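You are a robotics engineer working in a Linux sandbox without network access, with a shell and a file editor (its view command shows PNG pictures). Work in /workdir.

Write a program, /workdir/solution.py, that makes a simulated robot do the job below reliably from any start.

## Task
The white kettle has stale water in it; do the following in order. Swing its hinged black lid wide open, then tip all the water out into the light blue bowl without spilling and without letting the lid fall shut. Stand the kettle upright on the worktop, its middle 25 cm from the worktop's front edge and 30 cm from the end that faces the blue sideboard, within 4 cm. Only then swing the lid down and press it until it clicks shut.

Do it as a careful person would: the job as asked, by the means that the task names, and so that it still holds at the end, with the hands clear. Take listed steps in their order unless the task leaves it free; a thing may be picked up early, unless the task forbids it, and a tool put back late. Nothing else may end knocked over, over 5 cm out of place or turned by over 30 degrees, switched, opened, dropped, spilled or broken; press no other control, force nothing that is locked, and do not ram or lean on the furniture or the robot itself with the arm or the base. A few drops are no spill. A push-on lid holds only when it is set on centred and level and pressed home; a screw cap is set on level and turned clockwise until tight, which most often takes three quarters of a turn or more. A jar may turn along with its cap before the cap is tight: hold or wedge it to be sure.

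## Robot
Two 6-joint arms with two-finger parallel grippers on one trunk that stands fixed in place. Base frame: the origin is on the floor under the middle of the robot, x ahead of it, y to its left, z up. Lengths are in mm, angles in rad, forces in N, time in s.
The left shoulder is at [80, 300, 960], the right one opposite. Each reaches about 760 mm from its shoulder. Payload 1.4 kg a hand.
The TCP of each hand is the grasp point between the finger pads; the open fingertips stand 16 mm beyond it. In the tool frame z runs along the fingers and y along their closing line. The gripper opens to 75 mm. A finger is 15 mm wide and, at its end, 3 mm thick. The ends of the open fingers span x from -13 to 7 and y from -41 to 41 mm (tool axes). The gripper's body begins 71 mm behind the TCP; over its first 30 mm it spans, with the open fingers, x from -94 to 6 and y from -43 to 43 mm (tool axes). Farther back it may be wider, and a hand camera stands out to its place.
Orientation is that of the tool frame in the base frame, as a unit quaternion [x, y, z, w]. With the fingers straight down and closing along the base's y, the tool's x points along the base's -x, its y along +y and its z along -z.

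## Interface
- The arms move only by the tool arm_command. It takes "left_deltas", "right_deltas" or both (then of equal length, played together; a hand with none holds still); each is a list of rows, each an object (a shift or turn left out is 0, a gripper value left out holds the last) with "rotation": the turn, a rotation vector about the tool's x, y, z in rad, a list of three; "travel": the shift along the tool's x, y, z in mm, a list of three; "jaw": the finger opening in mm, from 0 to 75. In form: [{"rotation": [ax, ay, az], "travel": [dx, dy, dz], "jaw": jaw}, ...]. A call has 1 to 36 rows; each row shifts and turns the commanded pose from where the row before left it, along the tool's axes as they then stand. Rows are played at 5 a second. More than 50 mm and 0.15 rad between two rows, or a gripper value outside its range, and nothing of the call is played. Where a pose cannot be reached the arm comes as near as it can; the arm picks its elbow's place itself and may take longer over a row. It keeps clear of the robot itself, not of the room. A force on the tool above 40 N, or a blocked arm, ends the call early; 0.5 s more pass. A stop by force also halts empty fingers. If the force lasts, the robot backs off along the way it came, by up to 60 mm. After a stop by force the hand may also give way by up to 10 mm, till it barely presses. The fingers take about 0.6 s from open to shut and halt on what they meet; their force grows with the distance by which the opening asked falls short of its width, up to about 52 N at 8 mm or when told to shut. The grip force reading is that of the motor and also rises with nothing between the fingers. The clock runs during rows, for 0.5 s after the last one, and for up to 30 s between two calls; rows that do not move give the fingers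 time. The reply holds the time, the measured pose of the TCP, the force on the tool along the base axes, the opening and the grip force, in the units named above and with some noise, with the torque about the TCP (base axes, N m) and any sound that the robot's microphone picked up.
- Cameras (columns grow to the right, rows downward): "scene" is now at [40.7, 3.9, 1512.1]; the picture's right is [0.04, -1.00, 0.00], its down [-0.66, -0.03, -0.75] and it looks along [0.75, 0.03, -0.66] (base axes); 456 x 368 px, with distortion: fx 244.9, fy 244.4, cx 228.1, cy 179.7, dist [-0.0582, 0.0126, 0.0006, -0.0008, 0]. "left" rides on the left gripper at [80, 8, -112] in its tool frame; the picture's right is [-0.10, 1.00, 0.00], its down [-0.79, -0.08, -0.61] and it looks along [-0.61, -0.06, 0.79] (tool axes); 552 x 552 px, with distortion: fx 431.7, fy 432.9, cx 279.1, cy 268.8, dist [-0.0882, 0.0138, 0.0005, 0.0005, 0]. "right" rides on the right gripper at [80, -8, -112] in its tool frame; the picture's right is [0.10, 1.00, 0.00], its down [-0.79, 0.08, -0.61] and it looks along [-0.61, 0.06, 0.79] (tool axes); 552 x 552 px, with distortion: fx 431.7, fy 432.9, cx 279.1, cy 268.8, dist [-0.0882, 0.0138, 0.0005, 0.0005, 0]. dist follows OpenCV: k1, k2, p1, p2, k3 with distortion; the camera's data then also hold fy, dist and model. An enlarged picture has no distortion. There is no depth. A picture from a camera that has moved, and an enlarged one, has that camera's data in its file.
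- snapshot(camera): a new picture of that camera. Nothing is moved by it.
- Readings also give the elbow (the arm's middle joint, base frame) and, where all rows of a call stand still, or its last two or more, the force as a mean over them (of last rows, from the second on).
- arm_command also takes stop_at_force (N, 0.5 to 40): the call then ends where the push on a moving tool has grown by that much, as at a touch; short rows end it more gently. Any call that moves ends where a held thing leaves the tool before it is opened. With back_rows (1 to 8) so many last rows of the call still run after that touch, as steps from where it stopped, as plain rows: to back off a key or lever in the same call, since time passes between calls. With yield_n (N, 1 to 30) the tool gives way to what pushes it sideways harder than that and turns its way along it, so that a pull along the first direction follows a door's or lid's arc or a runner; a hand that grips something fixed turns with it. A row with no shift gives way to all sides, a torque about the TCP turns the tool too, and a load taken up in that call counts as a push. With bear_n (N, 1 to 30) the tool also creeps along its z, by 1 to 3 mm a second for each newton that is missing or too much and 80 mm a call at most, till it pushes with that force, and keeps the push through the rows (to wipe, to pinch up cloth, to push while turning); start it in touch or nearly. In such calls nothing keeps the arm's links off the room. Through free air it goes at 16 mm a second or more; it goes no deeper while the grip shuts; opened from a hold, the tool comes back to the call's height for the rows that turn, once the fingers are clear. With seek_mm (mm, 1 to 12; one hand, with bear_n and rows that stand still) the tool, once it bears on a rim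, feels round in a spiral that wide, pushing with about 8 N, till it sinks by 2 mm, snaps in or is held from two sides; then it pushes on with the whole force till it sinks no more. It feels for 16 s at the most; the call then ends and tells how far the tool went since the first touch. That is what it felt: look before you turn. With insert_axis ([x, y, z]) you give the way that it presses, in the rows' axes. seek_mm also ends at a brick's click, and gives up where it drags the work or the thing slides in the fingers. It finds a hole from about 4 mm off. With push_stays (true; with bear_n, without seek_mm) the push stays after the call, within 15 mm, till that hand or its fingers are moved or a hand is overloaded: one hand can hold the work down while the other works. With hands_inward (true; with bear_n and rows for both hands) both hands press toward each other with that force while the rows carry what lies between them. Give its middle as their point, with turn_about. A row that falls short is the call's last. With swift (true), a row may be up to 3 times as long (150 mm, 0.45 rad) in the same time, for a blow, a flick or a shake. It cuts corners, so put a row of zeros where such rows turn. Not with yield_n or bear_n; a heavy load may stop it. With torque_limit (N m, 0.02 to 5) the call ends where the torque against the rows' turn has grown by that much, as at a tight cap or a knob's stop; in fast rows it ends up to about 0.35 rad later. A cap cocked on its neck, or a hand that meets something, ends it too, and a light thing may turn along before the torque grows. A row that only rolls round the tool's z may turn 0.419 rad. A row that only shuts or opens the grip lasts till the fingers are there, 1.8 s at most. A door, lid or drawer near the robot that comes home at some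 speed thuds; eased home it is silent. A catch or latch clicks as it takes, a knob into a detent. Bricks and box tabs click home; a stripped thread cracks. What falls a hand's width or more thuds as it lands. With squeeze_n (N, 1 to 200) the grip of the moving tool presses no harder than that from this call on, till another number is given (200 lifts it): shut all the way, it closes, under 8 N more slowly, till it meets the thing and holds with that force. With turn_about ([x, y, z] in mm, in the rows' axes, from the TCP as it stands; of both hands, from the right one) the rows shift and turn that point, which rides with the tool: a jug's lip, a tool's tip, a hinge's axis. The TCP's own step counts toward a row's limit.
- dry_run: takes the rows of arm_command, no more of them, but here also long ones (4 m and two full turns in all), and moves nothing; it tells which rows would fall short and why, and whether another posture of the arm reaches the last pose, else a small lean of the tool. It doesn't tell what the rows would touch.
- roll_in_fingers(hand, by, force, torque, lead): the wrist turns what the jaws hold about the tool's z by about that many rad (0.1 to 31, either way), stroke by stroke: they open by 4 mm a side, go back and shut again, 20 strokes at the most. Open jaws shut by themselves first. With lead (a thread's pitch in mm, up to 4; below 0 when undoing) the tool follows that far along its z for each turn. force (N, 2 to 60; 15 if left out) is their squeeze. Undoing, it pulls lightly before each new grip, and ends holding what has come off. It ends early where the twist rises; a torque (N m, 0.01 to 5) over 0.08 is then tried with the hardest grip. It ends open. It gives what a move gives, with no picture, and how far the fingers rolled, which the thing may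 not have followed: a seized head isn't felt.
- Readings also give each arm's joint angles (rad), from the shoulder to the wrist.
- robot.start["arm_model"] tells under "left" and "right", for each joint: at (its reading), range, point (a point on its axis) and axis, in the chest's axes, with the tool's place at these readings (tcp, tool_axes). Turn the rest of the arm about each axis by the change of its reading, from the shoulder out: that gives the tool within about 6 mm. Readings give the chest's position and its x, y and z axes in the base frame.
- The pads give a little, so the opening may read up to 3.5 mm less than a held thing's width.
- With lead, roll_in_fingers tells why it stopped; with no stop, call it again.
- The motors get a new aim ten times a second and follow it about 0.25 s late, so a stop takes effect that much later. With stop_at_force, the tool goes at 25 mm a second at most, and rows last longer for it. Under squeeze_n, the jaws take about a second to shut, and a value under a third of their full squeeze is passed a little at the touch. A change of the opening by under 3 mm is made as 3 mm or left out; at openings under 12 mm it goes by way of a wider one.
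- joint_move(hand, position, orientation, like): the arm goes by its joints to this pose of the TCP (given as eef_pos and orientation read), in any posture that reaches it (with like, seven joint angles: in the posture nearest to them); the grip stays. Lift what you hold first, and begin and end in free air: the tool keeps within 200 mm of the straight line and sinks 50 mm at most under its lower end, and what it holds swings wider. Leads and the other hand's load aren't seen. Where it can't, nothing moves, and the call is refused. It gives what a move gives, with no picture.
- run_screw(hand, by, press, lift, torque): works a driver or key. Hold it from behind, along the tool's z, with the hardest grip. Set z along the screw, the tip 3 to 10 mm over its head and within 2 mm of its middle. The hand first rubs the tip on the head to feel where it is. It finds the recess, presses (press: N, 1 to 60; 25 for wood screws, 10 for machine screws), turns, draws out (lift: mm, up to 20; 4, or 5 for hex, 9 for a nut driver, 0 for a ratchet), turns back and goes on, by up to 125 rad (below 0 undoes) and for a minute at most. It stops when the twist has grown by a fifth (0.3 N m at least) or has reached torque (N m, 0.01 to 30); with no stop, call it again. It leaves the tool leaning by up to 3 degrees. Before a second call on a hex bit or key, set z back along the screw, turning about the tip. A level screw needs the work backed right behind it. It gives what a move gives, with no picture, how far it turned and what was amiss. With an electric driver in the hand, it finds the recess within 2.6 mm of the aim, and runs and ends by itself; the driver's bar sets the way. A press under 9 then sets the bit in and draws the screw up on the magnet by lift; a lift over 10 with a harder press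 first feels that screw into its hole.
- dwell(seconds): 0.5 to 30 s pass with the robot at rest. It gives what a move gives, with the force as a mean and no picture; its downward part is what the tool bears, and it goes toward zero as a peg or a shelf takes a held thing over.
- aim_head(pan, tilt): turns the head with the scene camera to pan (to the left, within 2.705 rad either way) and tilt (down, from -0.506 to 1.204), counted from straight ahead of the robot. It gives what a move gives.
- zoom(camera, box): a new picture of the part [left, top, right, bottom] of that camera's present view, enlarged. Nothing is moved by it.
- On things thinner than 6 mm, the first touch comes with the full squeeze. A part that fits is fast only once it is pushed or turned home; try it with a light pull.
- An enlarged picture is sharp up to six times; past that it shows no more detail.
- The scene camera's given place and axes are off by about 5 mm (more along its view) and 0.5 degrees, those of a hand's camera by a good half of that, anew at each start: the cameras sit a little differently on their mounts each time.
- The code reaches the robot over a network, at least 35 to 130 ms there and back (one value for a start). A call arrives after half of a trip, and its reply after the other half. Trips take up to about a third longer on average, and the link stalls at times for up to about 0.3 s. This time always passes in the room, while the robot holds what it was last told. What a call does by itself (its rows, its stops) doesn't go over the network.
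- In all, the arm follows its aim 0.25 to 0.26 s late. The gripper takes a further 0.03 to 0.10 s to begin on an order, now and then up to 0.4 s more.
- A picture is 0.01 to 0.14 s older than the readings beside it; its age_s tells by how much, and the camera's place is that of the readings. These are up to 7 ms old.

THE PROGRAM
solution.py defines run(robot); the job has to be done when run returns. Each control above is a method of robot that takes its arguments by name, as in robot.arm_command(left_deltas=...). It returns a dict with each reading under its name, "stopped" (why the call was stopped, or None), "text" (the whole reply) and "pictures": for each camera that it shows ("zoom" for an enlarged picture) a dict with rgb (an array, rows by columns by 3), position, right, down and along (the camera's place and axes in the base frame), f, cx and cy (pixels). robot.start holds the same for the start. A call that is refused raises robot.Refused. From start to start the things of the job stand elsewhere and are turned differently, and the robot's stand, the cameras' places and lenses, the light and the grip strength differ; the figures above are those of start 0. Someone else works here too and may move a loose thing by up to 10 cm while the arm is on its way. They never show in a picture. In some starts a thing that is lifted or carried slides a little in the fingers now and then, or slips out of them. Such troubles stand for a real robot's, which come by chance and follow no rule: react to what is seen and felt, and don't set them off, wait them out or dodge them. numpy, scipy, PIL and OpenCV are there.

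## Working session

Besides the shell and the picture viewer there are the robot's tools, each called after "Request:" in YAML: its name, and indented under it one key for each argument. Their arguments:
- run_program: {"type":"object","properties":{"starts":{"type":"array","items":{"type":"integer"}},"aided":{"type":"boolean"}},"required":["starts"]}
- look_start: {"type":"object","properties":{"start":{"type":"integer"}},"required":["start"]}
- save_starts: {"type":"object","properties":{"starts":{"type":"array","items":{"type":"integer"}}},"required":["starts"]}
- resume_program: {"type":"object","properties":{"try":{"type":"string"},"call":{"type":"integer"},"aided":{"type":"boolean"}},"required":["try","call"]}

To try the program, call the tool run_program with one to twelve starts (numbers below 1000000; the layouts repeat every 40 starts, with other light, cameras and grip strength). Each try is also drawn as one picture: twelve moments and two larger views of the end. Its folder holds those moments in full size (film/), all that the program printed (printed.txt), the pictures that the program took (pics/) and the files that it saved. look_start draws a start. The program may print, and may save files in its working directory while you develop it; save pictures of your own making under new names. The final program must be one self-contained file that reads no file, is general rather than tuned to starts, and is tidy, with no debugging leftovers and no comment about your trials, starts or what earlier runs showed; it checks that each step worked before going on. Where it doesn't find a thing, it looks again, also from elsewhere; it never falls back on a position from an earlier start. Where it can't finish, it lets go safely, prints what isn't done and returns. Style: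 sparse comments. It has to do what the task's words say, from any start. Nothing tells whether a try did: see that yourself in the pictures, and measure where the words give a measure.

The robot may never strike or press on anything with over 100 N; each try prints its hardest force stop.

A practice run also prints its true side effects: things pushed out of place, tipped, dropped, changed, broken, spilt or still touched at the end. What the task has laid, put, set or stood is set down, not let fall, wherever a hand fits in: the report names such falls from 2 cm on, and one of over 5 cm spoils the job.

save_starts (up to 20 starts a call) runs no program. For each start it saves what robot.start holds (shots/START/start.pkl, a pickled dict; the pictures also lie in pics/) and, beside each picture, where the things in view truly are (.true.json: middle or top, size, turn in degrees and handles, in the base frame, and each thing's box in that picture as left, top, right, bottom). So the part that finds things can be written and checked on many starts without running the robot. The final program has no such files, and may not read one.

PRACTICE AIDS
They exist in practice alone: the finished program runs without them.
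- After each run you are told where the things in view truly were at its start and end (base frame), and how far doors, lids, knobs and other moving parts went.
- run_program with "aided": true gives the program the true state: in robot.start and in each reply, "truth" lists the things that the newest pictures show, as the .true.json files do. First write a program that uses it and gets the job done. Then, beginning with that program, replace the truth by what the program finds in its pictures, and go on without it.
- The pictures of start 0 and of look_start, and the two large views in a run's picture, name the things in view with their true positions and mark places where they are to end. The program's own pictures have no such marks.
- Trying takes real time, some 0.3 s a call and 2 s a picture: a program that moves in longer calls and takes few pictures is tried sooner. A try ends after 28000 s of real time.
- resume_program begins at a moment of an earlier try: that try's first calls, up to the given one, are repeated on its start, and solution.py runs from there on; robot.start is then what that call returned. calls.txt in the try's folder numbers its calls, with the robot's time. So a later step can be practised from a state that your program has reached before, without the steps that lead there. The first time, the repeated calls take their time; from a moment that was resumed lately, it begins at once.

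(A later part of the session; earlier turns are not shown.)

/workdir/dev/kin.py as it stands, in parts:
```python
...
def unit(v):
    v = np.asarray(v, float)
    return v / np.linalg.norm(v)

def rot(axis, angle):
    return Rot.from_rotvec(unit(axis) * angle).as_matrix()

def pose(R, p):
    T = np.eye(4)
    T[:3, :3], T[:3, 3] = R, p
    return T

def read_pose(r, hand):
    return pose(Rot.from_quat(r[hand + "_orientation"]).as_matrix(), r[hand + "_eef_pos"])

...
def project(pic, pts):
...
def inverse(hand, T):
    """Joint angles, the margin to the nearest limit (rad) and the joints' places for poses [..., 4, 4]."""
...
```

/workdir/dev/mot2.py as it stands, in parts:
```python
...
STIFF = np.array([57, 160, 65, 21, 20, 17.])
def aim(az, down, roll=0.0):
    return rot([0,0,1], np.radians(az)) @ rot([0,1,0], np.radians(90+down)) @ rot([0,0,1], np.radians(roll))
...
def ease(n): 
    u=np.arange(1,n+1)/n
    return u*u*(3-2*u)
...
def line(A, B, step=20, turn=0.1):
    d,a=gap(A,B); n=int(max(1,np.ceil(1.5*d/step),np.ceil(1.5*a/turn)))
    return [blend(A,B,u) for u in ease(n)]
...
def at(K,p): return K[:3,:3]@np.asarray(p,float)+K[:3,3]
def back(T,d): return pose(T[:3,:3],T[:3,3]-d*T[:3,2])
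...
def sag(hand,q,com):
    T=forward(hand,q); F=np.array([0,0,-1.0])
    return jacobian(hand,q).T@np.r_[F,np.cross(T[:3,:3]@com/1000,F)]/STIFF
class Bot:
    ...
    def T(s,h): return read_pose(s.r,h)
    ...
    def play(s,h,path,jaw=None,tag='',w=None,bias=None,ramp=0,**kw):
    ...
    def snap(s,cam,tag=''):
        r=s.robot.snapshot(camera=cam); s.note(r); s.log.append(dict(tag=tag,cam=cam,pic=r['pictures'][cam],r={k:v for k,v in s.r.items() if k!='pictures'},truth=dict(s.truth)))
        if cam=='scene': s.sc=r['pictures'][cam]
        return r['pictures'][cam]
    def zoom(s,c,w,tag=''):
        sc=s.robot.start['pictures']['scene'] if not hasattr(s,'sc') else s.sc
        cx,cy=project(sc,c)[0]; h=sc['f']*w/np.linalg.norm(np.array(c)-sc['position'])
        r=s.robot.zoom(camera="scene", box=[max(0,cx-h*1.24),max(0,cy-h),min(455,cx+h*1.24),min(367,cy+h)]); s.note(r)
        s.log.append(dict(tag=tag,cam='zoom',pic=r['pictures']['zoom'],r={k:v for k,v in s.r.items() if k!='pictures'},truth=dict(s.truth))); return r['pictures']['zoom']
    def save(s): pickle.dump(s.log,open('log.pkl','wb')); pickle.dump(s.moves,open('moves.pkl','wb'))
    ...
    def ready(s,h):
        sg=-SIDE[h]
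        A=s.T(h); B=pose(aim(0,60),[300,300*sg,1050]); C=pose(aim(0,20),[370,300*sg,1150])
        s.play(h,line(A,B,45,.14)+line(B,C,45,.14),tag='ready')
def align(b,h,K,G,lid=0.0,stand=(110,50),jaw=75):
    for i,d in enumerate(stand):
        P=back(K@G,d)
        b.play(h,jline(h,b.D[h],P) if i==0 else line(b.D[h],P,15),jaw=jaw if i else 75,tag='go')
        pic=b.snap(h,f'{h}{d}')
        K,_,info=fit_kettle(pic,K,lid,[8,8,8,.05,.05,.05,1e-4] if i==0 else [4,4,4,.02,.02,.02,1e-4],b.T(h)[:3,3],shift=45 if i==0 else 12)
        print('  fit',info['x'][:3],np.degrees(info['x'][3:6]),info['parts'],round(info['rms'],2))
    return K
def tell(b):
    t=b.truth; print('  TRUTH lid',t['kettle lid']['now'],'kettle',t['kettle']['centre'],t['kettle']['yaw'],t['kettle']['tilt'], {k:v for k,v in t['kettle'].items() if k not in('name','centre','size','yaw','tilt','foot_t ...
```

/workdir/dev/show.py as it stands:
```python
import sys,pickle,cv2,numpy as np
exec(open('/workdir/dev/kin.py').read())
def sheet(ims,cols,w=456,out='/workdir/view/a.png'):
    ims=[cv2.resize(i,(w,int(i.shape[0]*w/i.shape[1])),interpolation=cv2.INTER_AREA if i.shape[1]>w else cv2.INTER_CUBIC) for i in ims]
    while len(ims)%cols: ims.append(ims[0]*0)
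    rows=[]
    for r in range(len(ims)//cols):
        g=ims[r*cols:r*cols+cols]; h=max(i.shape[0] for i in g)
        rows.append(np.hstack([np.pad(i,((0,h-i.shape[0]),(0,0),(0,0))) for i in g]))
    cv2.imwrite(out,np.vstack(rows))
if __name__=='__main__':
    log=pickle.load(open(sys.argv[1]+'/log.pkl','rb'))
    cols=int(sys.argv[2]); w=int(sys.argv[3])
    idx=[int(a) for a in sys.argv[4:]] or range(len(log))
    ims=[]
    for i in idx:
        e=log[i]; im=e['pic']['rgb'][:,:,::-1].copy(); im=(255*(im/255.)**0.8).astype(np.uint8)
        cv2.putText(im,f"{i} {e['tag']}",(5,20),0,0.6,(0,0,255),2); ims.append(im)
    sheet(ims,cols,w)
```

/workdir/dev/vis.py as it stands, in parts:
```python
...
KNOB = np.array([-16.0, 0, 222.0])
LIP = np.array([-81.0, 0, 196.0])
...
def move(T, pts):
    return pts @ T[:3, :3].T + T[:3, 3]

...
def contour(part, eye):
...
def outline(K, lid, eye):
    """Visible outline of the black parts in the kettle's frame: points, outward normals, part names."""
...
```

View /workdir/view/a.png

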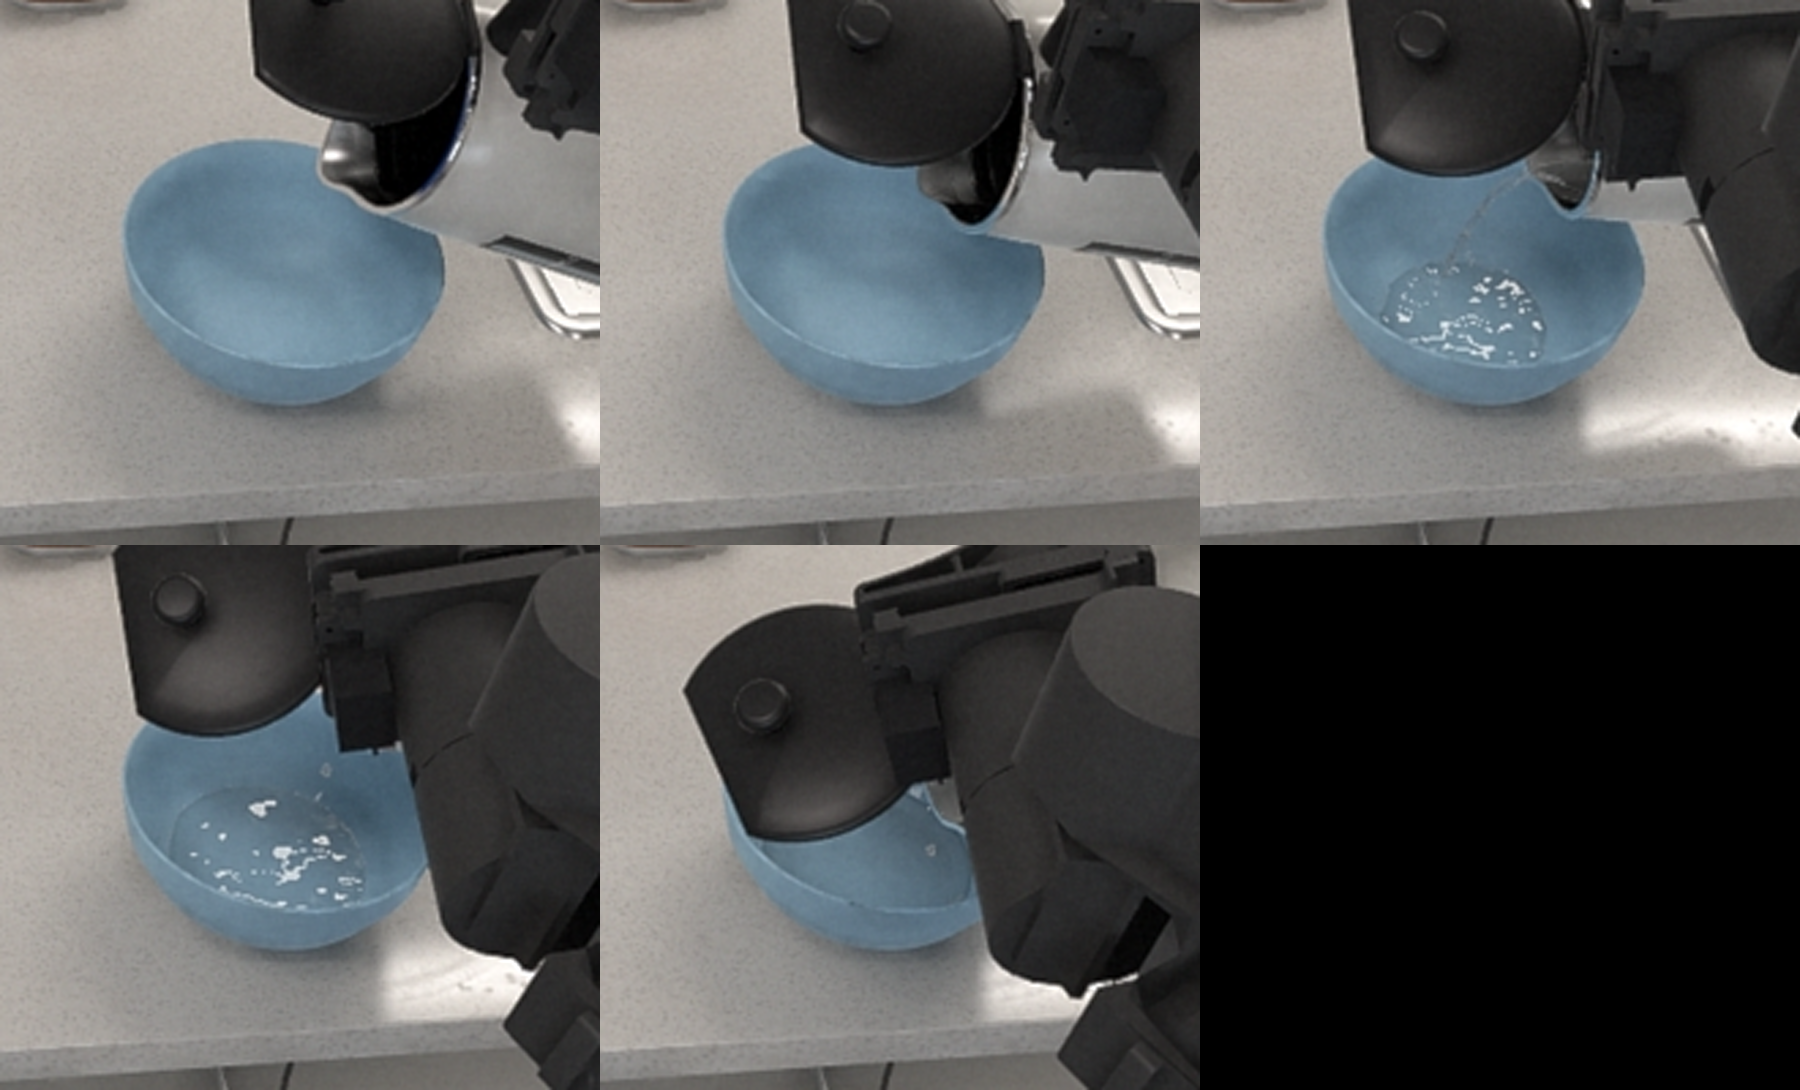

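```bash
cd /workdir
python3 - <<'EOF'
import json,pickle,numpy as np
exec(open('dev/kin.py').read())
for s in range(40):
    try: t=json.load(open(f'shots/{s}/pics/000_scene.true.json'))
    except: continue
    if isinstance(t,dict): t=t.get('things',t)
    d={x['name']:x for x in t}
    st=pickle.load(open(f'shots/{s}/start.pkl','rb'))
    w=d.get('left sink counter worktop')
    l=d['kettle lid']['centre']; 
    print(s,'K',l[:2],d['kettle']['yaw'],'B',d['bowl']['centre'][:2],'W',w and (w['top'],w['size']),'tin',d.get('biscuit tin',{}).get('centre'),'spray',d.get('spray bottle',{}).get('centre'),'hand',st['left_eef_pos'][0], [k for k in d if k not in ('kettle','kettle lid','bowl','kettle switch','biscuit tin','spray bottle','spray bottle trigger','lid','left sink counter worktop')])
EOF
```

```text
0 K [585.0, 285.0] 7.0 B [549.0, -199.0] W ([738.0, 73.0, 910.0], [747.0, 596.0]) tin None spray None hand 307.3 ['sink counter cupboard door']
1 K [590.0, 268.0] -88.0 B [545.0, -112.0] W ([738.0, 73.0, 910.0], [747.0, 596.0]) tin None spray None hand 306.7 ['sink counter cupboard door']
2 K [624.0, 91.0] -160.0 B [709.0, -234.0] W None tin None spray None hand 396.9 ['sink counter cupboard door']
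3 K [642.0, 130.0] 47.0 B [781.0, -139.0] W None tin None spray None hand 396.7 ['sink counter cupboard door']
4 K [597.0, 72.0] 17.0 B [545.0, -221.0] W None tin None spray None hand 306.8 ['sink counter cupboard door']
5 K [627.0, 121.0] -180.0 B [661.0, -86.0] W None tin None spray None hand 307.5 ['sink counter cupboard door']
7 K [585.0, 231.0] -73.0 B [639.0, -210.0] W ([738.0, 73.0, 910.0], [747.0, 596.0]) tin None spray None hand 303.5 ['sink counter cupboard door']
8 K [648.0, 181.0] 80.0 B [654.0, -160.0] W ([788.0, 73.0, 910.0], [747.0, 596.0]) tin None spray None hand 397.3 ['sink counter cupboard door']
9 K [623.0, -11.0] 156.0 B [673.0, -303.0] W None tin None spray None hand 306.2 []
10 K [716.0, 110.0] -174.0 B [585.0, -252.0] W None tin None spray None hand 394.5 ['sink counter cupboard door']
11 K [511.0, 67.0] -54.0 B [547.0, -226.0] W None tin None spray None hand 306.3 ['sink counter cupboard door']
12 K [586.0, 135.0] -145.0 B [564.0, -171.0] W ([738.0, 73.0, 910.0], [747.0, 596.0]) tin None spray None hand 308.3 ['sink counter cupboard door']
13 K [632.0, 70.0] 162.0 B [721.0, -295.0] W ([738.0, -27.0, 910.0], [747.0, 596.0]) tin None spray None hand 305.7 []
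14 K [534.0, 247.0] -3.0 B [660.0, -111.0] W ([738.0, 73.0, 910.0], [747.0, 596.0]) tin None spray None hand 307.5 ['sink counter cupboard door']
15 K [636.0, 236.0] -169.0 B [629.0, -177.0] W ([738.0, 73.0, 910.0], [747.0, 596.0]) tin None spray None hand 306.9 ['sink counter cupboard door']
16 K [565.0, 162.0] 130.0 B [643.0, -137.0] W ([738.0, 73.0, 910.0], [747.0, 596.0]) tin None spray None hand 304.3 ['sink counter cupboard door']
17 K [554.0, 146.0] 47.0 B [544.0, -205.0] W ([738.0, 73.0, 910.0], [747.0, 596.0]) tin None spray None hand 306.8 ['sink counter cupboard door']
18 K [585.0, 62.0] 86.0 B [731.0, -218.0] W ([738.0, -27.0, 910.0], [747.0, 596.0]) tin None spray None hand 306.3 []
19 K [635.0, 137.0] -174.0 B [561.0, -128.0] W ([738.0, 23.0, 910.0], [747.0, 596.0]) tin None spray None hand 306.1 []
20 K [661.0, 121.0] 62.0 B [740.0, -222.0] W None tin None spray None hand 398.5 ['sink counter cupboard door']
21 K [564.0, 103.0] -110.0 B [534.0, -206.0] W None tin None spray None hand 305.7 []
22 K [615.0, 179.0] -8.0 B [662.0, -234.0] W ([738.0, -27.0, 910.0], [747.0, 596.0]) tin None spray None hand 306.5 []
23 K [541.0, 183.0] -75.0 B [666.0, -234.0] W ([738.0, -27.0, 910.0], [747.0, 596.0]) tin None spray None hand 306.3 []
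24 K [500.0, 13.0] 43.0 B [551.0, -278.0] W None tin None spray None hand 306.8 []
25 K [700.0, 165.0] -178.0 B [722.0, -153.0] W None tin None spray None hand 398.0 ['sink counter cupboard door']
26 K [561.0, 151.0] 126.0 B [594.0, -155.0] W ([738.0, 73.0, 910.0], [747.0, 596.0]) tin None spray None hand 307.1 ['sink counter cupboard door']
27 K [570.0, -31.0] 75.0 B [762.0, -255.0] W None tin None spray None hand 397.9 []
28 K [649.0, 199.0] -73.0 B [687.0, -232.0] W ([788.0, 73.0, 910.0], [747.0, 596.0]) tin None spray None hand 397.4 ['sink counter cupboard door']
29 K [526.0, 136.0] -13.0 B [636.0, -117.0] W ([738.0, 73.0, 910.0], [747.0, 596.0]) tin None spray None hand 305.8 ['sink counter cupboard door']
30 K [608.0, 152.0] -134.0 B [566.0, -222.0] W ([738.0, 73.0, 910.0], [747.0, 596.0]) tin None spray None hand 306.9 ['sink counter cupboard door']
31 K [640.0, 96.0] -72.0 B [582.0, -182.0] W None tin None spray None hand 399.3 ['sink counter cupboard door']
32 K [608.0, 101.0] -163.0 B [623.0, -221.0] W ([788.0, 23.0, 910.0], [747.0, 596.0]) tin None spray None hand 396.2 []
33 K [648.0, 95.0] 9.0 B [652.0, -195.0] W None tin None spray None hand 397.3 ['sink counter cupboard door']
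34 K [637.0, 181.0] 174.0 B [589.0, -136.0] W ([738.0, 73.0, 910.0], [747.0, 596.0]) tin None spray None hand 305.4 ['sink counter cupboard door']
35 K [621.0, 41.0] 36.0 B [766.0, -221.0] W None tin None spray None hand 399.7 []
36 K [654.0, 112.0] 136.0 B [774.0, -199.0] W None tin None spray None hand 397.3 ['sink counter cupboard door']
37 K [560.0, 126.0] 123.0 B [537.0, -143.0] W ([738.0, 73.0, 910.0], [747.0, 596.0]) tin None spray None hand 306.5 ['sink counter cupboard door']
38 K [638.0, 109.0] 111.0 B [749.0, -238.0] W ([788.0, 23.0, 910.0], [747.0, 596.0]) tin None spray None hand 393.7 []
39 K [640.0, 196.0] 129.0 B [627.0, -245.0] W ([738.0, 23.0, 910.0], [747.0, 596.0]) tin None spray None hand 308.6 []
```

```bash
cd /workdir; cat > dev/exp9.py <<'EOF'
def run(robot):
    b=Bot(robot); K=b.K(); h='left'
    b.ready('left')
    yaw=np.degrees(np.arctan2(K[1,0],K[0,0])); bearing=np.degrees(np.arctan2(K[1,3]-300,K[0,3]-60))
    rel=bearing+45-yaw
    R=aim(rel,10); G=pose(R,KNOB-R@[0,0,3])
    K=align(b,h,K,G,jaw=45)
    b.play(h,line(b.D[h],K@G,12),tag='in')
    b.snap(h,'at'); tell(b)
    b.play(h,[b.D[h]],jaw=0,tag='shut',squeeze_n=200)
    b.snap(h,'shut'); tell(b)
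    def Kat(u): return pose(rot([0,0,1],np.radians(-90*u))@K[:3,:3],K[:3,3]+np.array([-20,-45,0])*u)
    for u0,u1 in ((0,.15),(.15,.5),(.5,1)):
        b.play(h,[Kat(u0+(u1-u0)*u)@G for u in ease(int(6+24*(u1-u0)))],tag=f'twist{u1}')
        b.zoom(at(K,[0,0,160]),200,f'{u1}'); tell(b); print('  want',at(Kat(u1),[28,0,0]),yaw-90*u1)
    b.snap(h,'end')
    b.play(h,[b.D[h]],jaw=50,tag='release')
    b.play(h,line(b.D[h],back(b.D[h],100)),tag='out')
    b.snap(h,'out'); b.zoom(at(K,[0,0,160]),200); tell(b)
    b.save()
EOF
cat dev/kin.py dev/vis.py dev/mot2.py dev/exp9.py > solution.py
```

```text
(no output)
```

Request:
run_program:
  starts: [0,17]
  aided: true

```text
start 0: the program ran to its end; ended at 29 s after 20 calls; force stops 0; side effects: none; picture: runs/014_start0/film.png
truly, at the start (base frame, mm): kettle lid middle [585.0, 285.0, 1109.0], turned to -0.0 degrees (shut 0.0, open 82.0); kettle middle [613.0, 288.0, 1008.0], turned 7.0 degrees; bowl middle [549.0, -199.0, 951.0], turned 17.0 degrees; left sink counter worktop top [738.0, 73.0, 910.0], turned -90.0 degrees; kettle switch middle [648.0, 195.0, 932.0], turned to -0.0 degrees (shut 0.0, open 14.0); sink counter cupboard door middle [477.0, 128.0, 515.0], turned to 0.0 degrees (shut 0.0, open 94.0)
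truly, at the end (base frame, mm): kettle lid middle [607.0, 240.0, 1109.0], turned to -0.0 degrees (shut 0.0, open 82.0); kettle middle [611.0, 213.0, 1008.0], turned -79.0 degrees; bowl middle [549.0, -199.0, 951.0], turned 17.0 degrees; left sink counter worktop top [738.0, 73.0, 910.0], turned -90.0 degrees; kettle switch middle [521.0, 171.0, 932.0], turned to 0.0 degrees (shut 0.0, open 14.0); lid middle [878.0, 260.0, 998.0], turned -90.0 degrees; biscuit tin middle [878.0, 260.0, 952.0], turned -90.0 degrees; spray bottle trigger middle [849.0, 57.0, 1135.0], turned to -0.0 degrees (shut 0.0, open 20.0)
truly, parts that move: kettle lid turns from 0 (shut) to 82 (open) degrees: -0 at the start, -0 to 0.3 on the way, -0 at the end; kettle switch turns from 0 (shut) to 14 (open) degrees: -0 at the start, -0 to -0 on the way, 0 at the end; sink counter cupboard door turns from 0 (shut) to 94 (open) degrees: 0 at the start, 0 to 0 on the way, 0 at the end; spray bottle trigger turns from 0 (shut) to 20 (open) degrees: -0 at the start, -0 to -0 on the way, -0 at the end
ready t=3.4 l p=[ 370.  299. 1149.] err=[ 0.1 -0.9 -0.7] rerr=[-0.1  0.5  0.1] dq=[ 0.005  0.005 -0.007  0.01   0.005  0.003] F=[1.5, 0.8, 3.1] w=74.9 
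go t=9.6 l p=[ 487.  208. 1152.] err=[-1.   2.3  0.3] rerr=[-0.   0.4 -0.3] dq=[-0.004 -0.01   0.008 -0.002 -0.009 -0.01 ] F=[-1.4, 3.6, -2.2] w=74.9 
  fit [ 0.082 -2.738  5.129] [-2.854 -2.267 -1.035] {'knob': (16, 24), 'ring': (0, 0), 'seam': (0, 0), 'lid': (34, 47)} 0.86
go t=11.7 l p=[ 529.  244. 1151.] err=[-3.5  1.3  5.2] rerr=[ 0.  -0.3  0.3] dq=[ 0.002 -0.013 -0.003  0.009  0.007  0.001] F=[-3.1, 0.4, -0.5] w=44.9 
  fit [-2.387  1.95   2.166] [-0.008 -0.01   0.218] {'knob': (15, 27), 'ring': (0, 0), 'seam': (0, 0), 'lid': (18, 38)} 1.03
in t=14.0 l p=[ 563.  278. 1139.] err=[-3.9  0.6 -0.5] rerr=[0.1 0.4 0.1] dq=[ 0.002 -0.01   0.011  0.009  0.003  0.002] F=[-5.0, 1.5, -1.6] w=44.9 
  TRUTH lid -0.0 kettle [613.0, 288.0, 1008.0] 7.0 0 {} []
shut t=15.1 l p=[ 563.  279. 1140.] err=[-3.9  1.4  0.6] rerr=[0.4 0.2 0.4] dq=[ 0.002 -0.01   0.011  0.002  0.01  -0.003] F=[-4.9, 0.4, 0.4] w=22.8 
  TRUTH lid 0.3 kettle [614.0, 288.0, 1008.0] 7.0 0 {} []
twist0.15 t=17.5 l p=[ 565.  285. 1142.] err=[-1.   8.7  2.8] rerr=[ 0.7 -0.2  3. ] dq=[-0.002  0.01  -0.02   0.01   0.05   0.001] F=[2.8, -1.3, 2.0] w=22.8 
  TRUTH lid 0.1 kettle [618.0, 289.0, 1008.0] -3.0 0 {} []
  want [618.535 259.505 918.903] -6.5
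twist0.5 t=21.0 l p=[ 573.  281. 1146.] err=[2.7 9.8 6. ] rerr=[ 1.9 -1.1  2.6] dq=[-0.001  0.002 -0.011 -0.01   0.05  -0.026] F=[1.7, -0.4, 2.7] w=22.8 
  TRUTH lid -0.0 kettle [622.0, 257.0, 1008.0] -35.0 0 {} []
  want [605.595 229.772 918.903] -38.0
twist1 t=25.3 l p=[ 588.  263. 1143.] err=[ 7.  11.6  3.9] rerr=[ 2.4 -2.8  3.4] dq=[-0.006 -0.014  0.016 -0.036  0.059 -0.027] F=[-4.5, 0.2, -0.3] w=22.8 
  TRUTH lid -0.0 kettle [611.0, 213.0, 1008.0] -79.0 0 {} []
  want [576.815 196.975 918.903] -83.0
release t=26.4 l p=[ 582.  255. 1141.] err=[0.3 3.5 1.2] rerr=[ 0.5 -0.5  0.8] dq=[-0.004 -0.009  0.007 -0.005  0.01  -0.006] F=[-6.6, -0.6, -3.8] w=49.8 
out t=28.6 l p=[ 520.  325. 1152.] err=[ 4.7  0.4 -5.4] rerr=[0.  0.6 0.2] dq=[ 0.005  0.017 -0.006 -0.002  0.01   0.   ] F=[3.6, 0.9, 0.3] w=49.8 
  TRUTH lid -0.0 kettle [611.0, 213.0, 1008.0] -79.0 0 {} []

start 17: the program ran to its end; ended at 30 s after 20 calls; force stops 0; side effects: none; picture: runs/014_start17/film.png
truly, at the start (base frame, mm): kettle lid middle [554.0, 146.0, 1109.0], turned to -0.0 degrees (shut 0.0, open 82.0); kettle middle [574.0, 166.0, 1008.0], turned 47.0 degrees; bowl middle [544.0, -205.0, 951.0], turned -47.0 degrees; left sink counter worktop top [738.0, 73.0, 910.0], turned -90.0 degrees; sink counter cupboard door middle [477.0, 128.0, 515.0], turned to 0.0 degrees (shut 0.0, open 94.0)
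truly, at the end (base frame, mm): kettle lid middle [543.0, 106.0, 1109.0], turned to -0.0 degrees (shut 0.0, open 82.0); kettle middle [565.0, 88.0, 1008.0], turned -39.0 degrees; bowl middle [544.0, -205.0, 951.0], turned -47.0 degrees; kettle switch middle [522.0, -2.0, 932.0], turned to 0.0 degrees (shut 0.0, open 14.0); spray bottle trigger middle [867.0, 57.0, 1135.0], turned to -0.0 degrees (shut 0.0, open 20.0); lid middle [878.0, 260.0, 998.0], turned -90.0 degrees
truly, parts that move: kettle lid turns from 0 (shut) to 82 (open) degrees: -0 at the start, -0 to 0.4 on the way, -0 at the end; sink counter cupboard door turns from 0 (shut) to 94 (open) degrees: 0 at the start, 0 to 0 on the way, 0 at the end; spray bottle trigger turns from 0 (shut) to 20 (open) degrees: -0 at the start, -0 to -0 on the way, -0 at the end; kettle switch turns from 0 (shut) to 14 (open) degrees: 0 at the start, 0 to 0 on the way, 0 at the end
ready t=3.4 l p=[ 370.  300. 1150.] err=[ 0.2 -0.3 -0.2] rerr=[ 0.1  0.8 -0.2] dq=[ 0.     0.009 -0.014  0.017 -0.002 -0.003] F=[-0.5, -1.7, 0.9] w=75.0 
go t=9.7 l p=[ 444.   85. 1151.] err=[-0.9  2.7 -0.3] rerr=[-0.2  0.4 -0. ] dq=[-0.004 -0.008  0.005  0.012 -0.006  0.007] F=[-1.7, 3.1, -1.4] w=75.0 
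  fit [-0.42  -1.821  3.137] [ 0.49   0.013 -0.597] {'lid': (42, 49), 'knob': (15, 25), 'ring': (0, 0), 'seam': (0, 0)} 1.02
go t=12.0 l p=[ 494.  108. 1149.] err=[-2.9  0.4  4.9] rerr=[-0.6 -0.3  0.1] dq=[ 0.005 -0.008 -0.01   0.026  0.004  0.019] F=[-1.9, 0.0, 1.4] w=45.0 
  fit [-0.89   2.362  0.907] [0.168 0.093 0.157] {'lid': (22, 43), 'knob': (15, 31), 'ring': (0, 0), 'seam': (0, 0)} 0.94
in t=14.4 l p=[ 536.  133. 1136.] err=[-4.7  0.3 -0.8] rerr=[0.3 0.3 0.2] dq=[ 0.008 -0.012  0.013  0.012  0.008  0.005] F=[-4.4, 2.2, -1.0] w=45.0 
  TRUTH lid -0.0 kettle [574.0, 166.0, 1008.0] 47.0 0 {} []
shut t=15.7 l p=[ 536.  132. 1137.] err=[-4.   0.1  0.5] rerr=[-0.   0.1  0.1] dq=[ 0.006 -0.011  0.009  0.01   0.008  0.007] F=[-4.5, 3.0, 0.1] w=22.6 
  TRUTH lid 0.1 kettle [574.0, 166.0, 1008.0] 47.0 0 {} []
twist0.15 t=18.2 l p=[ 535.  135. 1138.] err=[1.2 6.3 1.4] rerr=[ 0.2 -0.5  2.4] dq=[-0.003  0.007 -0.006 -0.005  0.038  0.003] F=[3.1, -4.4, 2.3] w=22.6 
  TRUTH lid -0.0 kettle [579.0, 165.0, 1008.0] 36.0 0 {} []
  want [573.925 156.379 914.751] 33.49999999999999
twist0.5 t=21.9 l p=[ 529.  131. 1140.] err=[5.5 7.5 3.4] rerr=[ 0.3 -0.9  2.8] dq=[-0.004  0.007 -0.009 -0.013  0.046 -0.003] F=[3.5, -0.6, 0.5] w=22.6 
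  TRUTH lid 0.1 kettle [582.0, 134.0, 1008.0] 5.0 0 {} []
  want [571.447 126.117 914.751] 1.999999999999993
twist1 t=26.3 l p=[ 525.  123. 1140.] err=[6.8 7.  2.9] rerr=[ 0.5 -1.4  2.8] dq=[-0.007 -0.012  0.011 -0.027  0.046  0.001] F=[-3.3, 0.0, -0.3] w=22.6 
  TRUTH lid 0.4 kettle [565.0, 88.0, 1008.0] -39.0 0 {} []
  want [553.788  83.603 914.751] -43.00000000000001
release t=27.7 l p=[ 518.  120. 1139.] err=[0.5 3.5 1.7] rerr=[-0.1 -0.6  0.9] dq=[-0.005 -0.012  0.011 -0.011  0.01   0.001] F=[-4.9, 1.3, -3.0] w=49.6 
out t=30.0 l p=[ 476.  203. 1151.] err=[ 3.2 -0.2 -3.2] rerr=[-0.1  0.5  0.2] dq=[ 0.002  0.013 -0.005 -0.001  0.003  0.003] F=[1.4, -1.3, 0.2] w=49.6 
  TRUTH lid -0.0 kettle [565.0, 88.0, 1008.0] -39.0 0 {} []
```

```bash
cd /workdir
cat > dev/dbg.py <<'EOF'
import pickle,time,sys
for f in ('kin','vis','mot2'): exec(open(f'/workdir/dev/{f}.py').read())
sys.path.insert(0,'/workdir/dev')
from show import sheet
def trueK(tr):
    tr=tr if isinstance(tr,dict) else {t['name']:t for t in tr}
    k=tr['kettle']; l=tr['kettle lid']
    if k['tilt']==0:
        R=rot([0,0,1],np.radians(k['yaw'])); c=(np.array(k['centre'])-28*R[:,0]+np.array(l['pivot'])-58*R[:,0])/2; c[2]=910
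        return pose(R,c)
    A=np.array([[28,0,98.],[58,0,199],[58,100,199],[122,0,140]]); B=np.array([k['centre'],l['pivot'],np.array(l['pivot'])+100*unit(l['axis']),k['handles'][0]],float)
    R=Rot.align_vectors(B-B.mean(0),A-A.mean(0))[0].as_matrix()
    return pose(R,B.mean(0)-R@A.mean(0))
def draw(pic,K,lid,sc=2,col=(0,255,0),im=None):
    if im is None:
        im=cv2.resize((255*(pic['rgb'][:,:,::-1]/255.)**0.7).astype(np.uint8),None,fx=sc,fy=sc,interpolation=cv2.INTER_CUBIC)
    pts=outline(K,lid,pic['position'])[0]
    pts=np.vstack([pts,contour(PARTS['body'],move(np.linalg.inv(K),pic['position']))[0],[LIP]])
    for u,v in project(pic,move(K,pts)):
        if abs(u)<2000 and abs(v)<2000: cv2.circle(im,(int(((u+.5)*sc-.5)*8),int(((v+.5)*sc-.5)*8)),8,col,-1,cv2.LINE_AA,3)
    return im
EOF
python3 - <<'EOF'
exec(open('dev/dbg.py').read())
log=pickle.load(open('runs/013_start21/log.pkl','rb')); mv=pickle.load(open('runs/013_start21/moves.pkl','rb'))
t=log[0]['truth']; print(t['kettle'],t['kettle lid'])
K0=trueK(t); print(move(np.linalg.inv(K0),np.array([t['kettle']['centre'],t['kettle']['handles'][0],t['kettle lid']['pivot']],float)), K0[:3,:3].T@t['kettle lid']['axis'])
G=pose(aim(120,12),np.array([121.5,0,140])+aim(120,12)@[0,0,4])
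for l in log:
    K=trueK(l['truth']); T=read_pose(l['r'],'right'); Tt=K@G
    print(l['tag'],(Tt[:3,3]-T[:3,3]).round(1),np.degrees(Rot.from_matrix(Tt[:3,:3]@T[:3,:3].T).as_rotvec()).round(1),'lip',(at(K,LIP)-at(T@np.linalg.inv(G),LIP)).round(0), inverse('right',Tt)[0]-inverse('right',T)[0])
for m in mv:
    print(m['tag'],(m['q']-m['qc']),sag('right',m['q'],m['com'])*STIFF, np.round((m['q']-m['qc'])/sag('right',m['q'],m['com']),1), m['q'])
EOF
```

```text
{'name': 'kettle', 'centre': [553.0, 70.0, 1009.0], 'size': [219.0, 156.0, 196.0], 'yaw': -114.0, 'tilt': 1, 'foot_top_z': [908.0, 1110.0], 'handles': [[515.0, -16.0, 1022.0]]} {'name': 'kettle lid', 'centre': [545.0, 46.0, 1167.0], 'handles': [[536.0, 26.0, 1186.0]], 'moves': 'turns', 'axis': [0.92, -0.4, -0.01], 'pivot': [541.0, 40.0, 1109.0], 'now': 82.0, 'shut_open': [0.0, 82.0]}
[[ 34.382  -0.241 101.079]
 [125.189  -4.113 128.432]
 [ 50.99    2.251 204.819]] [ 0.045  1.002 -0.032]
 [ 1.2  3.8 -0.2] [ 8.8 -7.4  3. ] lip [-17.  -3.  37.] [-0.018 -0.014  0.176 -0.347 -0.077  0.023]
lift [ 0.8  4.6 -4.4] [ 8.2 -7.7  2.7] lip [-15.   0.  33.] [-0.012 -0.04   0.219 -0.373 -0.063  0.005]
lift [-2.   5.5 -5.1] [ 8.  -0.3  3.6] lip [-14.   4.  22.] [-0.03  -0.064  0.134 -0.129 -0.127  0.068]
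carry [ 1.5 -5.5 -2.5] [7.4 2.7 2.5] lip [-7. -3. 21.] [-0.054  0.088 -0.124  0.108 -0.127  0.053]
40 [ 1.  -7.9 -0.9] [7.4 5.  0.8] lip [-8.  1. 20.] [-0.055  0.091 -0.166  0.175 -0.098  0.064]
55 [ 0.7 -7.   0.9] [ 7.8  6.  -0. ] lip [-11.   8.  19.] [-0.053  0.08  -0.179  0.207 -0.084  0.092]
65 [ 0.8 -5.6  2.9] [ 7.8  6.1 -0.9] lip [-12.  12.  18.] [-0.039  0.07  -0.186  0.226 -0.055  0.113]
75 [ 0.5 -6.1  4.5] [ 8.1  6.3 -1.9] lip [-13.  14.  16.] [-0.03   0.062 -0.194  0.247 -0.028  0.141]
85 [-0.3 -5.4  6.1] [ 8.4  6.  -2.6] lip [-14.  17.  13.] [-0.015  0.049 -0.192  0.263  0.002  0.17 ]
95 [-1.8 -5.   8.2] [ 8.7  5.5 -3.4] lip [-16.  18.  10.] [ 0.006  0.04  -0.196  0.283  0.048  0.196]
105 [-3.6 -5.7 10. ] [ 9.5  4.7 -4.1] lip [-17.  19.   7.] [ 0.022  0.027 -0.193  0.295  0.093  0.223]
112 [-0.5 -4.8  8.1] [ 8.2 22.2  1.9] lip [-78.  25. -10.] [-0.045  0.081 -0.507  0.874 -0.129  0.323]
lift [-0.006  0.067  0.079  0.212 -0.024 -0.04 ] [-0.     0.601  0.523  0.274 -0.011 -0.088] [2.469e+12 1.790e+01 9.800e+00 1.620e+01 4.190e+01 7.700e+00] [0.702 0.3   1.663 0.003 2.142 0.175]
lift2 [-0.01   0.053  0.097  0.245 -0.033 -0.042] [ 0.     0.592  0.513  0.267 -0.011 -0.085] [-2.538e+10  1.440e+01  1.230e+01  1.930e+01  5.740e+01  8.400e+00] [0.698 0.304 1.299 0.4   2.133 0.173]
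carry [-0.012  0.033  0.138  0.102  0.04  -0.022] [-0.     0.416  0.411  0.179  0.059 -0.058] [3.65e+13 1.29e+01 2.19e+01 1.20e+01 1.34e+01 6.40e+00] [-0.457  0.019  1.386  0.569  1.002 -0.55 ]
tilt40 [-0.021  0.059  0.124  0.163 -0.     0.023] [ 0.     0.44   0.473  0.229  0.028 -0.012] [-2.357e+13  2.130e+01  1.700e+01  1.500e+01 -1.000e-01 -3.360e+01] [-0.339 -0.124  1.681  0.346  1.168 -0.822]
tilt55 [-0.024  0.054  0.123  0.202 -0.02   0.065] [-0.     0.449  0.511  0.264  0.004  0.026] [ 3.482e+13  1.930e+01  1.560e+01  1.610e+01 -1.025e+02  4.220e+01] [-0.199 -0.236  1.848  0.215  1.358 -1.021]
tilt65 [-0.026  0.06   0.117  0.219 -0.03   0.088] [-0.     0.452  0.524  0.276 -0.008  0.052] [1.746e+13 2.120e+01 1.450e+01 1.670e+01 7.260e+01 2.890e+01] [-0.084 -0.279  1.92   0.138  1.506 -1.171]
tilt75 [-0.029  0.059  0.116  0.221 -0.041  0.115] [ 0.     0.445  0.527  0.277 -0.015  0.074] [-2.14e+13  2.13e+01  1.44e+01  1.68e+01  5.61e+01  2.65e+01] [ 0.04  -0.316  1.993  0.052  1.655 -1.318]
tilt85 [-0.027  0.055  0.111  0.22  -0.04   0.132] [ 0.     0.428  0.515  0.264 -0.016  0.094] [-7.026e+13  2.060e+01  1.400e+01  1.750e+01  5.050e+01  2.390e+01] [ 0.176 -0.337  2.065 -0.047  1.815 -1.484]
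tilt95 [-0.031  0.045  0.102  0.193 -0.034  0.145] [ 0.     0.407  0.495  0.243 -0.007  0.11 ] [-4.353e+13  1.770e+01  1.340e+01  1.670e+01  1.005e+02  2.230e+01] [ 0.3   -0.339  2.093 -0.148  1.965 -1.662]
tilt105 [-0.027  0.035  0.092  0.135 -0.006  0.143] [0.    0.382 0.465 0.212 0.013 0.123] [-6.055e+13  1.460e+01  1.280e+01  1.340e+01 -9.000e+00  1.990e+01] [ 0.426 -0.319  2.135 -0.302  2.112 -1.862]
tilt112 [-0.044  0.02   0.066  0.163 -0.02   0.196] [-0.     0.374  0.451  0.199  0.012  0.128] [ 2.006e+13  8.700e+00  9.600e+00  1.720e+01 -3.420e+01  2.600e+01] [ 0.482 -0.298  2.155 -0.337  2.152 -1.948]
```

```bash
cd /workdir; python3 - <<'EOF'
exec(open('dev/dbg.py').read())
import json
P=[]
for s in range(40):
    try: t=json.load(open(f'shots/{s}/pics/000_scene.true.json'))
    except: continue
    if isinstance(t,dict): t=t.get('things',t)
    d={x['name']:x for x in t}; K=trueK(d)
    if 'kettle switch' in d: P.append(move(np.linalg.inv(K),np.array([d['kettle']['centre'],d['kettle']['handles'][0],d['kettle lid']['pivot'],d['kettle switch']['pivot'],d['kettle switch']['centre'],d['kettle switch']['handles'][0],d['kettle lid']['handles'][0]],float)))
print(np.mean(P,0),np.std(P,0))
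EOF
```

```text
[[  27.973   -0.006   98.   ]
 [ 121.665   -0.074  113.   ]
 [  58.027    0.006  199.   ]
 [  32.506  -62.609   22.   ]
 [  51.906  -96.65    22.   ]
 [  54.507 -100.986   26.   ]
 [ -16.338   -0.01   222.   ]] [[0.198 0.227 0.   ]
 [0.355 0.439 0.   ]
 [0.198 0.227 0.   ]
 [0.586 0.291 0.   ]
 [0.605 0.337 0.   ]
 [0.584 0.331 0.   ]
 [0.288 0.385 0.   ]]
```

```bash
cd /workdir; python3 - <<'EOF'
import re
s=open('dev/dbg.py').read()
s=s.replace("[122,0,140]","[121.7,0,113]")
open('dev/dbg.py','w').write(s)
exec(open('dev/dbg.py').read())
log=pickle.load(open('runs/013_start21/log.pkl','rb')); mv=pickle.load(open('runs/013_start21/moves.pkl','rb'))
K=trueK(log[0]['truth']); T=read_pose(log[0]['r'],'right')
G=pose(aim(120,12),np.array([121.5,0,140])+aim(120,12)@[0,0,4])
for l in log:
    K=trueK(l['truth']); T=read_pose(l['r'],'right'); Tt=K@G
    print(l['tag'],(Tt[:3,3]-T[:3,3]).round(1),np.degrees(Rot.from_matrix(Tt[:3,:3]@T[:3,:3].T).as_rotvec()).round(1),'lip',(at(K,LIP)-at(T@np.linalg.inv(G),LIP)).round(0), inverse('right',Tt)[0]-inverse('right',T)[0], 'lip-bowl',(at(K,LIP)-[534,-206,992]).round(0))
EOF
```

```text
 [-2.7  2.6 14.2] [ 2.6 -2.3  0.5] lip [-7.  1. 26.] [ 0.005 -0.03   0.025 -0.052 -0.006  0.008] lip-bowl [ 63. 373. 117.]
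lift [-2.2  4.1 10.2] [ 1.9 -2.9  0.4] lip [-6.  3. 20.] [ 0.011 -0.024  0.039 -0.079  0.006 -0.007] lip-bowl [ 64. 376. 115.]
lift [-2.7  5.4  9.9] [1.3 4.4 1.8] lip [-6.  7.  8.] [-0.011  0.056 -0.176  0.188 -0.068  0.047] lip-bowl [ 60. 377. 180.]
carry [ 0.1 -2.1 11.9] [ 0.3  5.9 -0.6] lip [ 1. -3.  8.] [ 0.01   0.125 -0.288  0.274  0.036 -0.031] lip-bowl [ 17. -31. 204.]
40 [-1.3  0.  11.6] [ 0.5  6.6 -3.5] lip [ 1. -2.  7.] [ 0.036  0.083 -0.227  0.253  0.1    0.01 ] lip-bowl [ 10. -23. 120.]
55 [-2.2  3.8 10.8] [ 1.1  6.3 -5. ] lip [-1.  2.  8.] [ 0.06   0.068 -0.199  0.236  0.139  0.046] lip-bowl [  4. -17.  79.]
65 [-2.6  6.9 10.6] [ 1.2  5.5 -6.1] lip [-2.  4.  8.] [ 0.082  0.064 -0.184  0.219  0.178  0.064] lip-bowl [  7. -17.  62.]
75 [-3.1  7.3  9.9] [ 1.8  4.7 -7.2] lip [-3.  5.  8.] [ 0.093  0.065 -0.172  0.202  0.205  0.084] lip-bowl [  8. -16.  49.]
85 [-4.1  8.8  8.8] [ 2.4  3.4 -7.8] lip [-4.  7.  8.] [ 0.101  0.066 -0.153  0.17   0.226  0.095] lip-bowl [  8. -16.  39.]
95 [-5.3  9.6  8.2] [ 2.9  2.2 -8.4] lip [-5.  7.  7.] [ 0.107  0.072 -0.139  0.131  0.25   0.088] lip-bowl [ 11. -21.  51.]
105 [-6.7  8.7  7.6] [ 3.9  0.8 -8.9] lip [-7.  7.  7.] [ 0.102  0.078 -0.122  0.07   0.26   0.071] lip-bowl [ 13. -23.  64.]
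112 [-6.6  8.7  5.9] [ 2.2 17.4 -1.6] lip [-67.  15. -13.] [ 0.049  0.063 -0.385  0.702  0.051  0.231] lip-bowl [-50. -11.  35.]
```

```bash
cd /workdir; python3 - <<'EOF'
exec(open('dev/dbg.py').read())
ims=[cv2.imread(f'runs/008_start21/pics/{n}_right.png') for n in ('041','043','045','048','050')]
ims=[(255*(i/255.)**0.6).astype(np.uint8) for i in ims]
sheet(ims,3,552)
EOF
```

```text
(no output)
```

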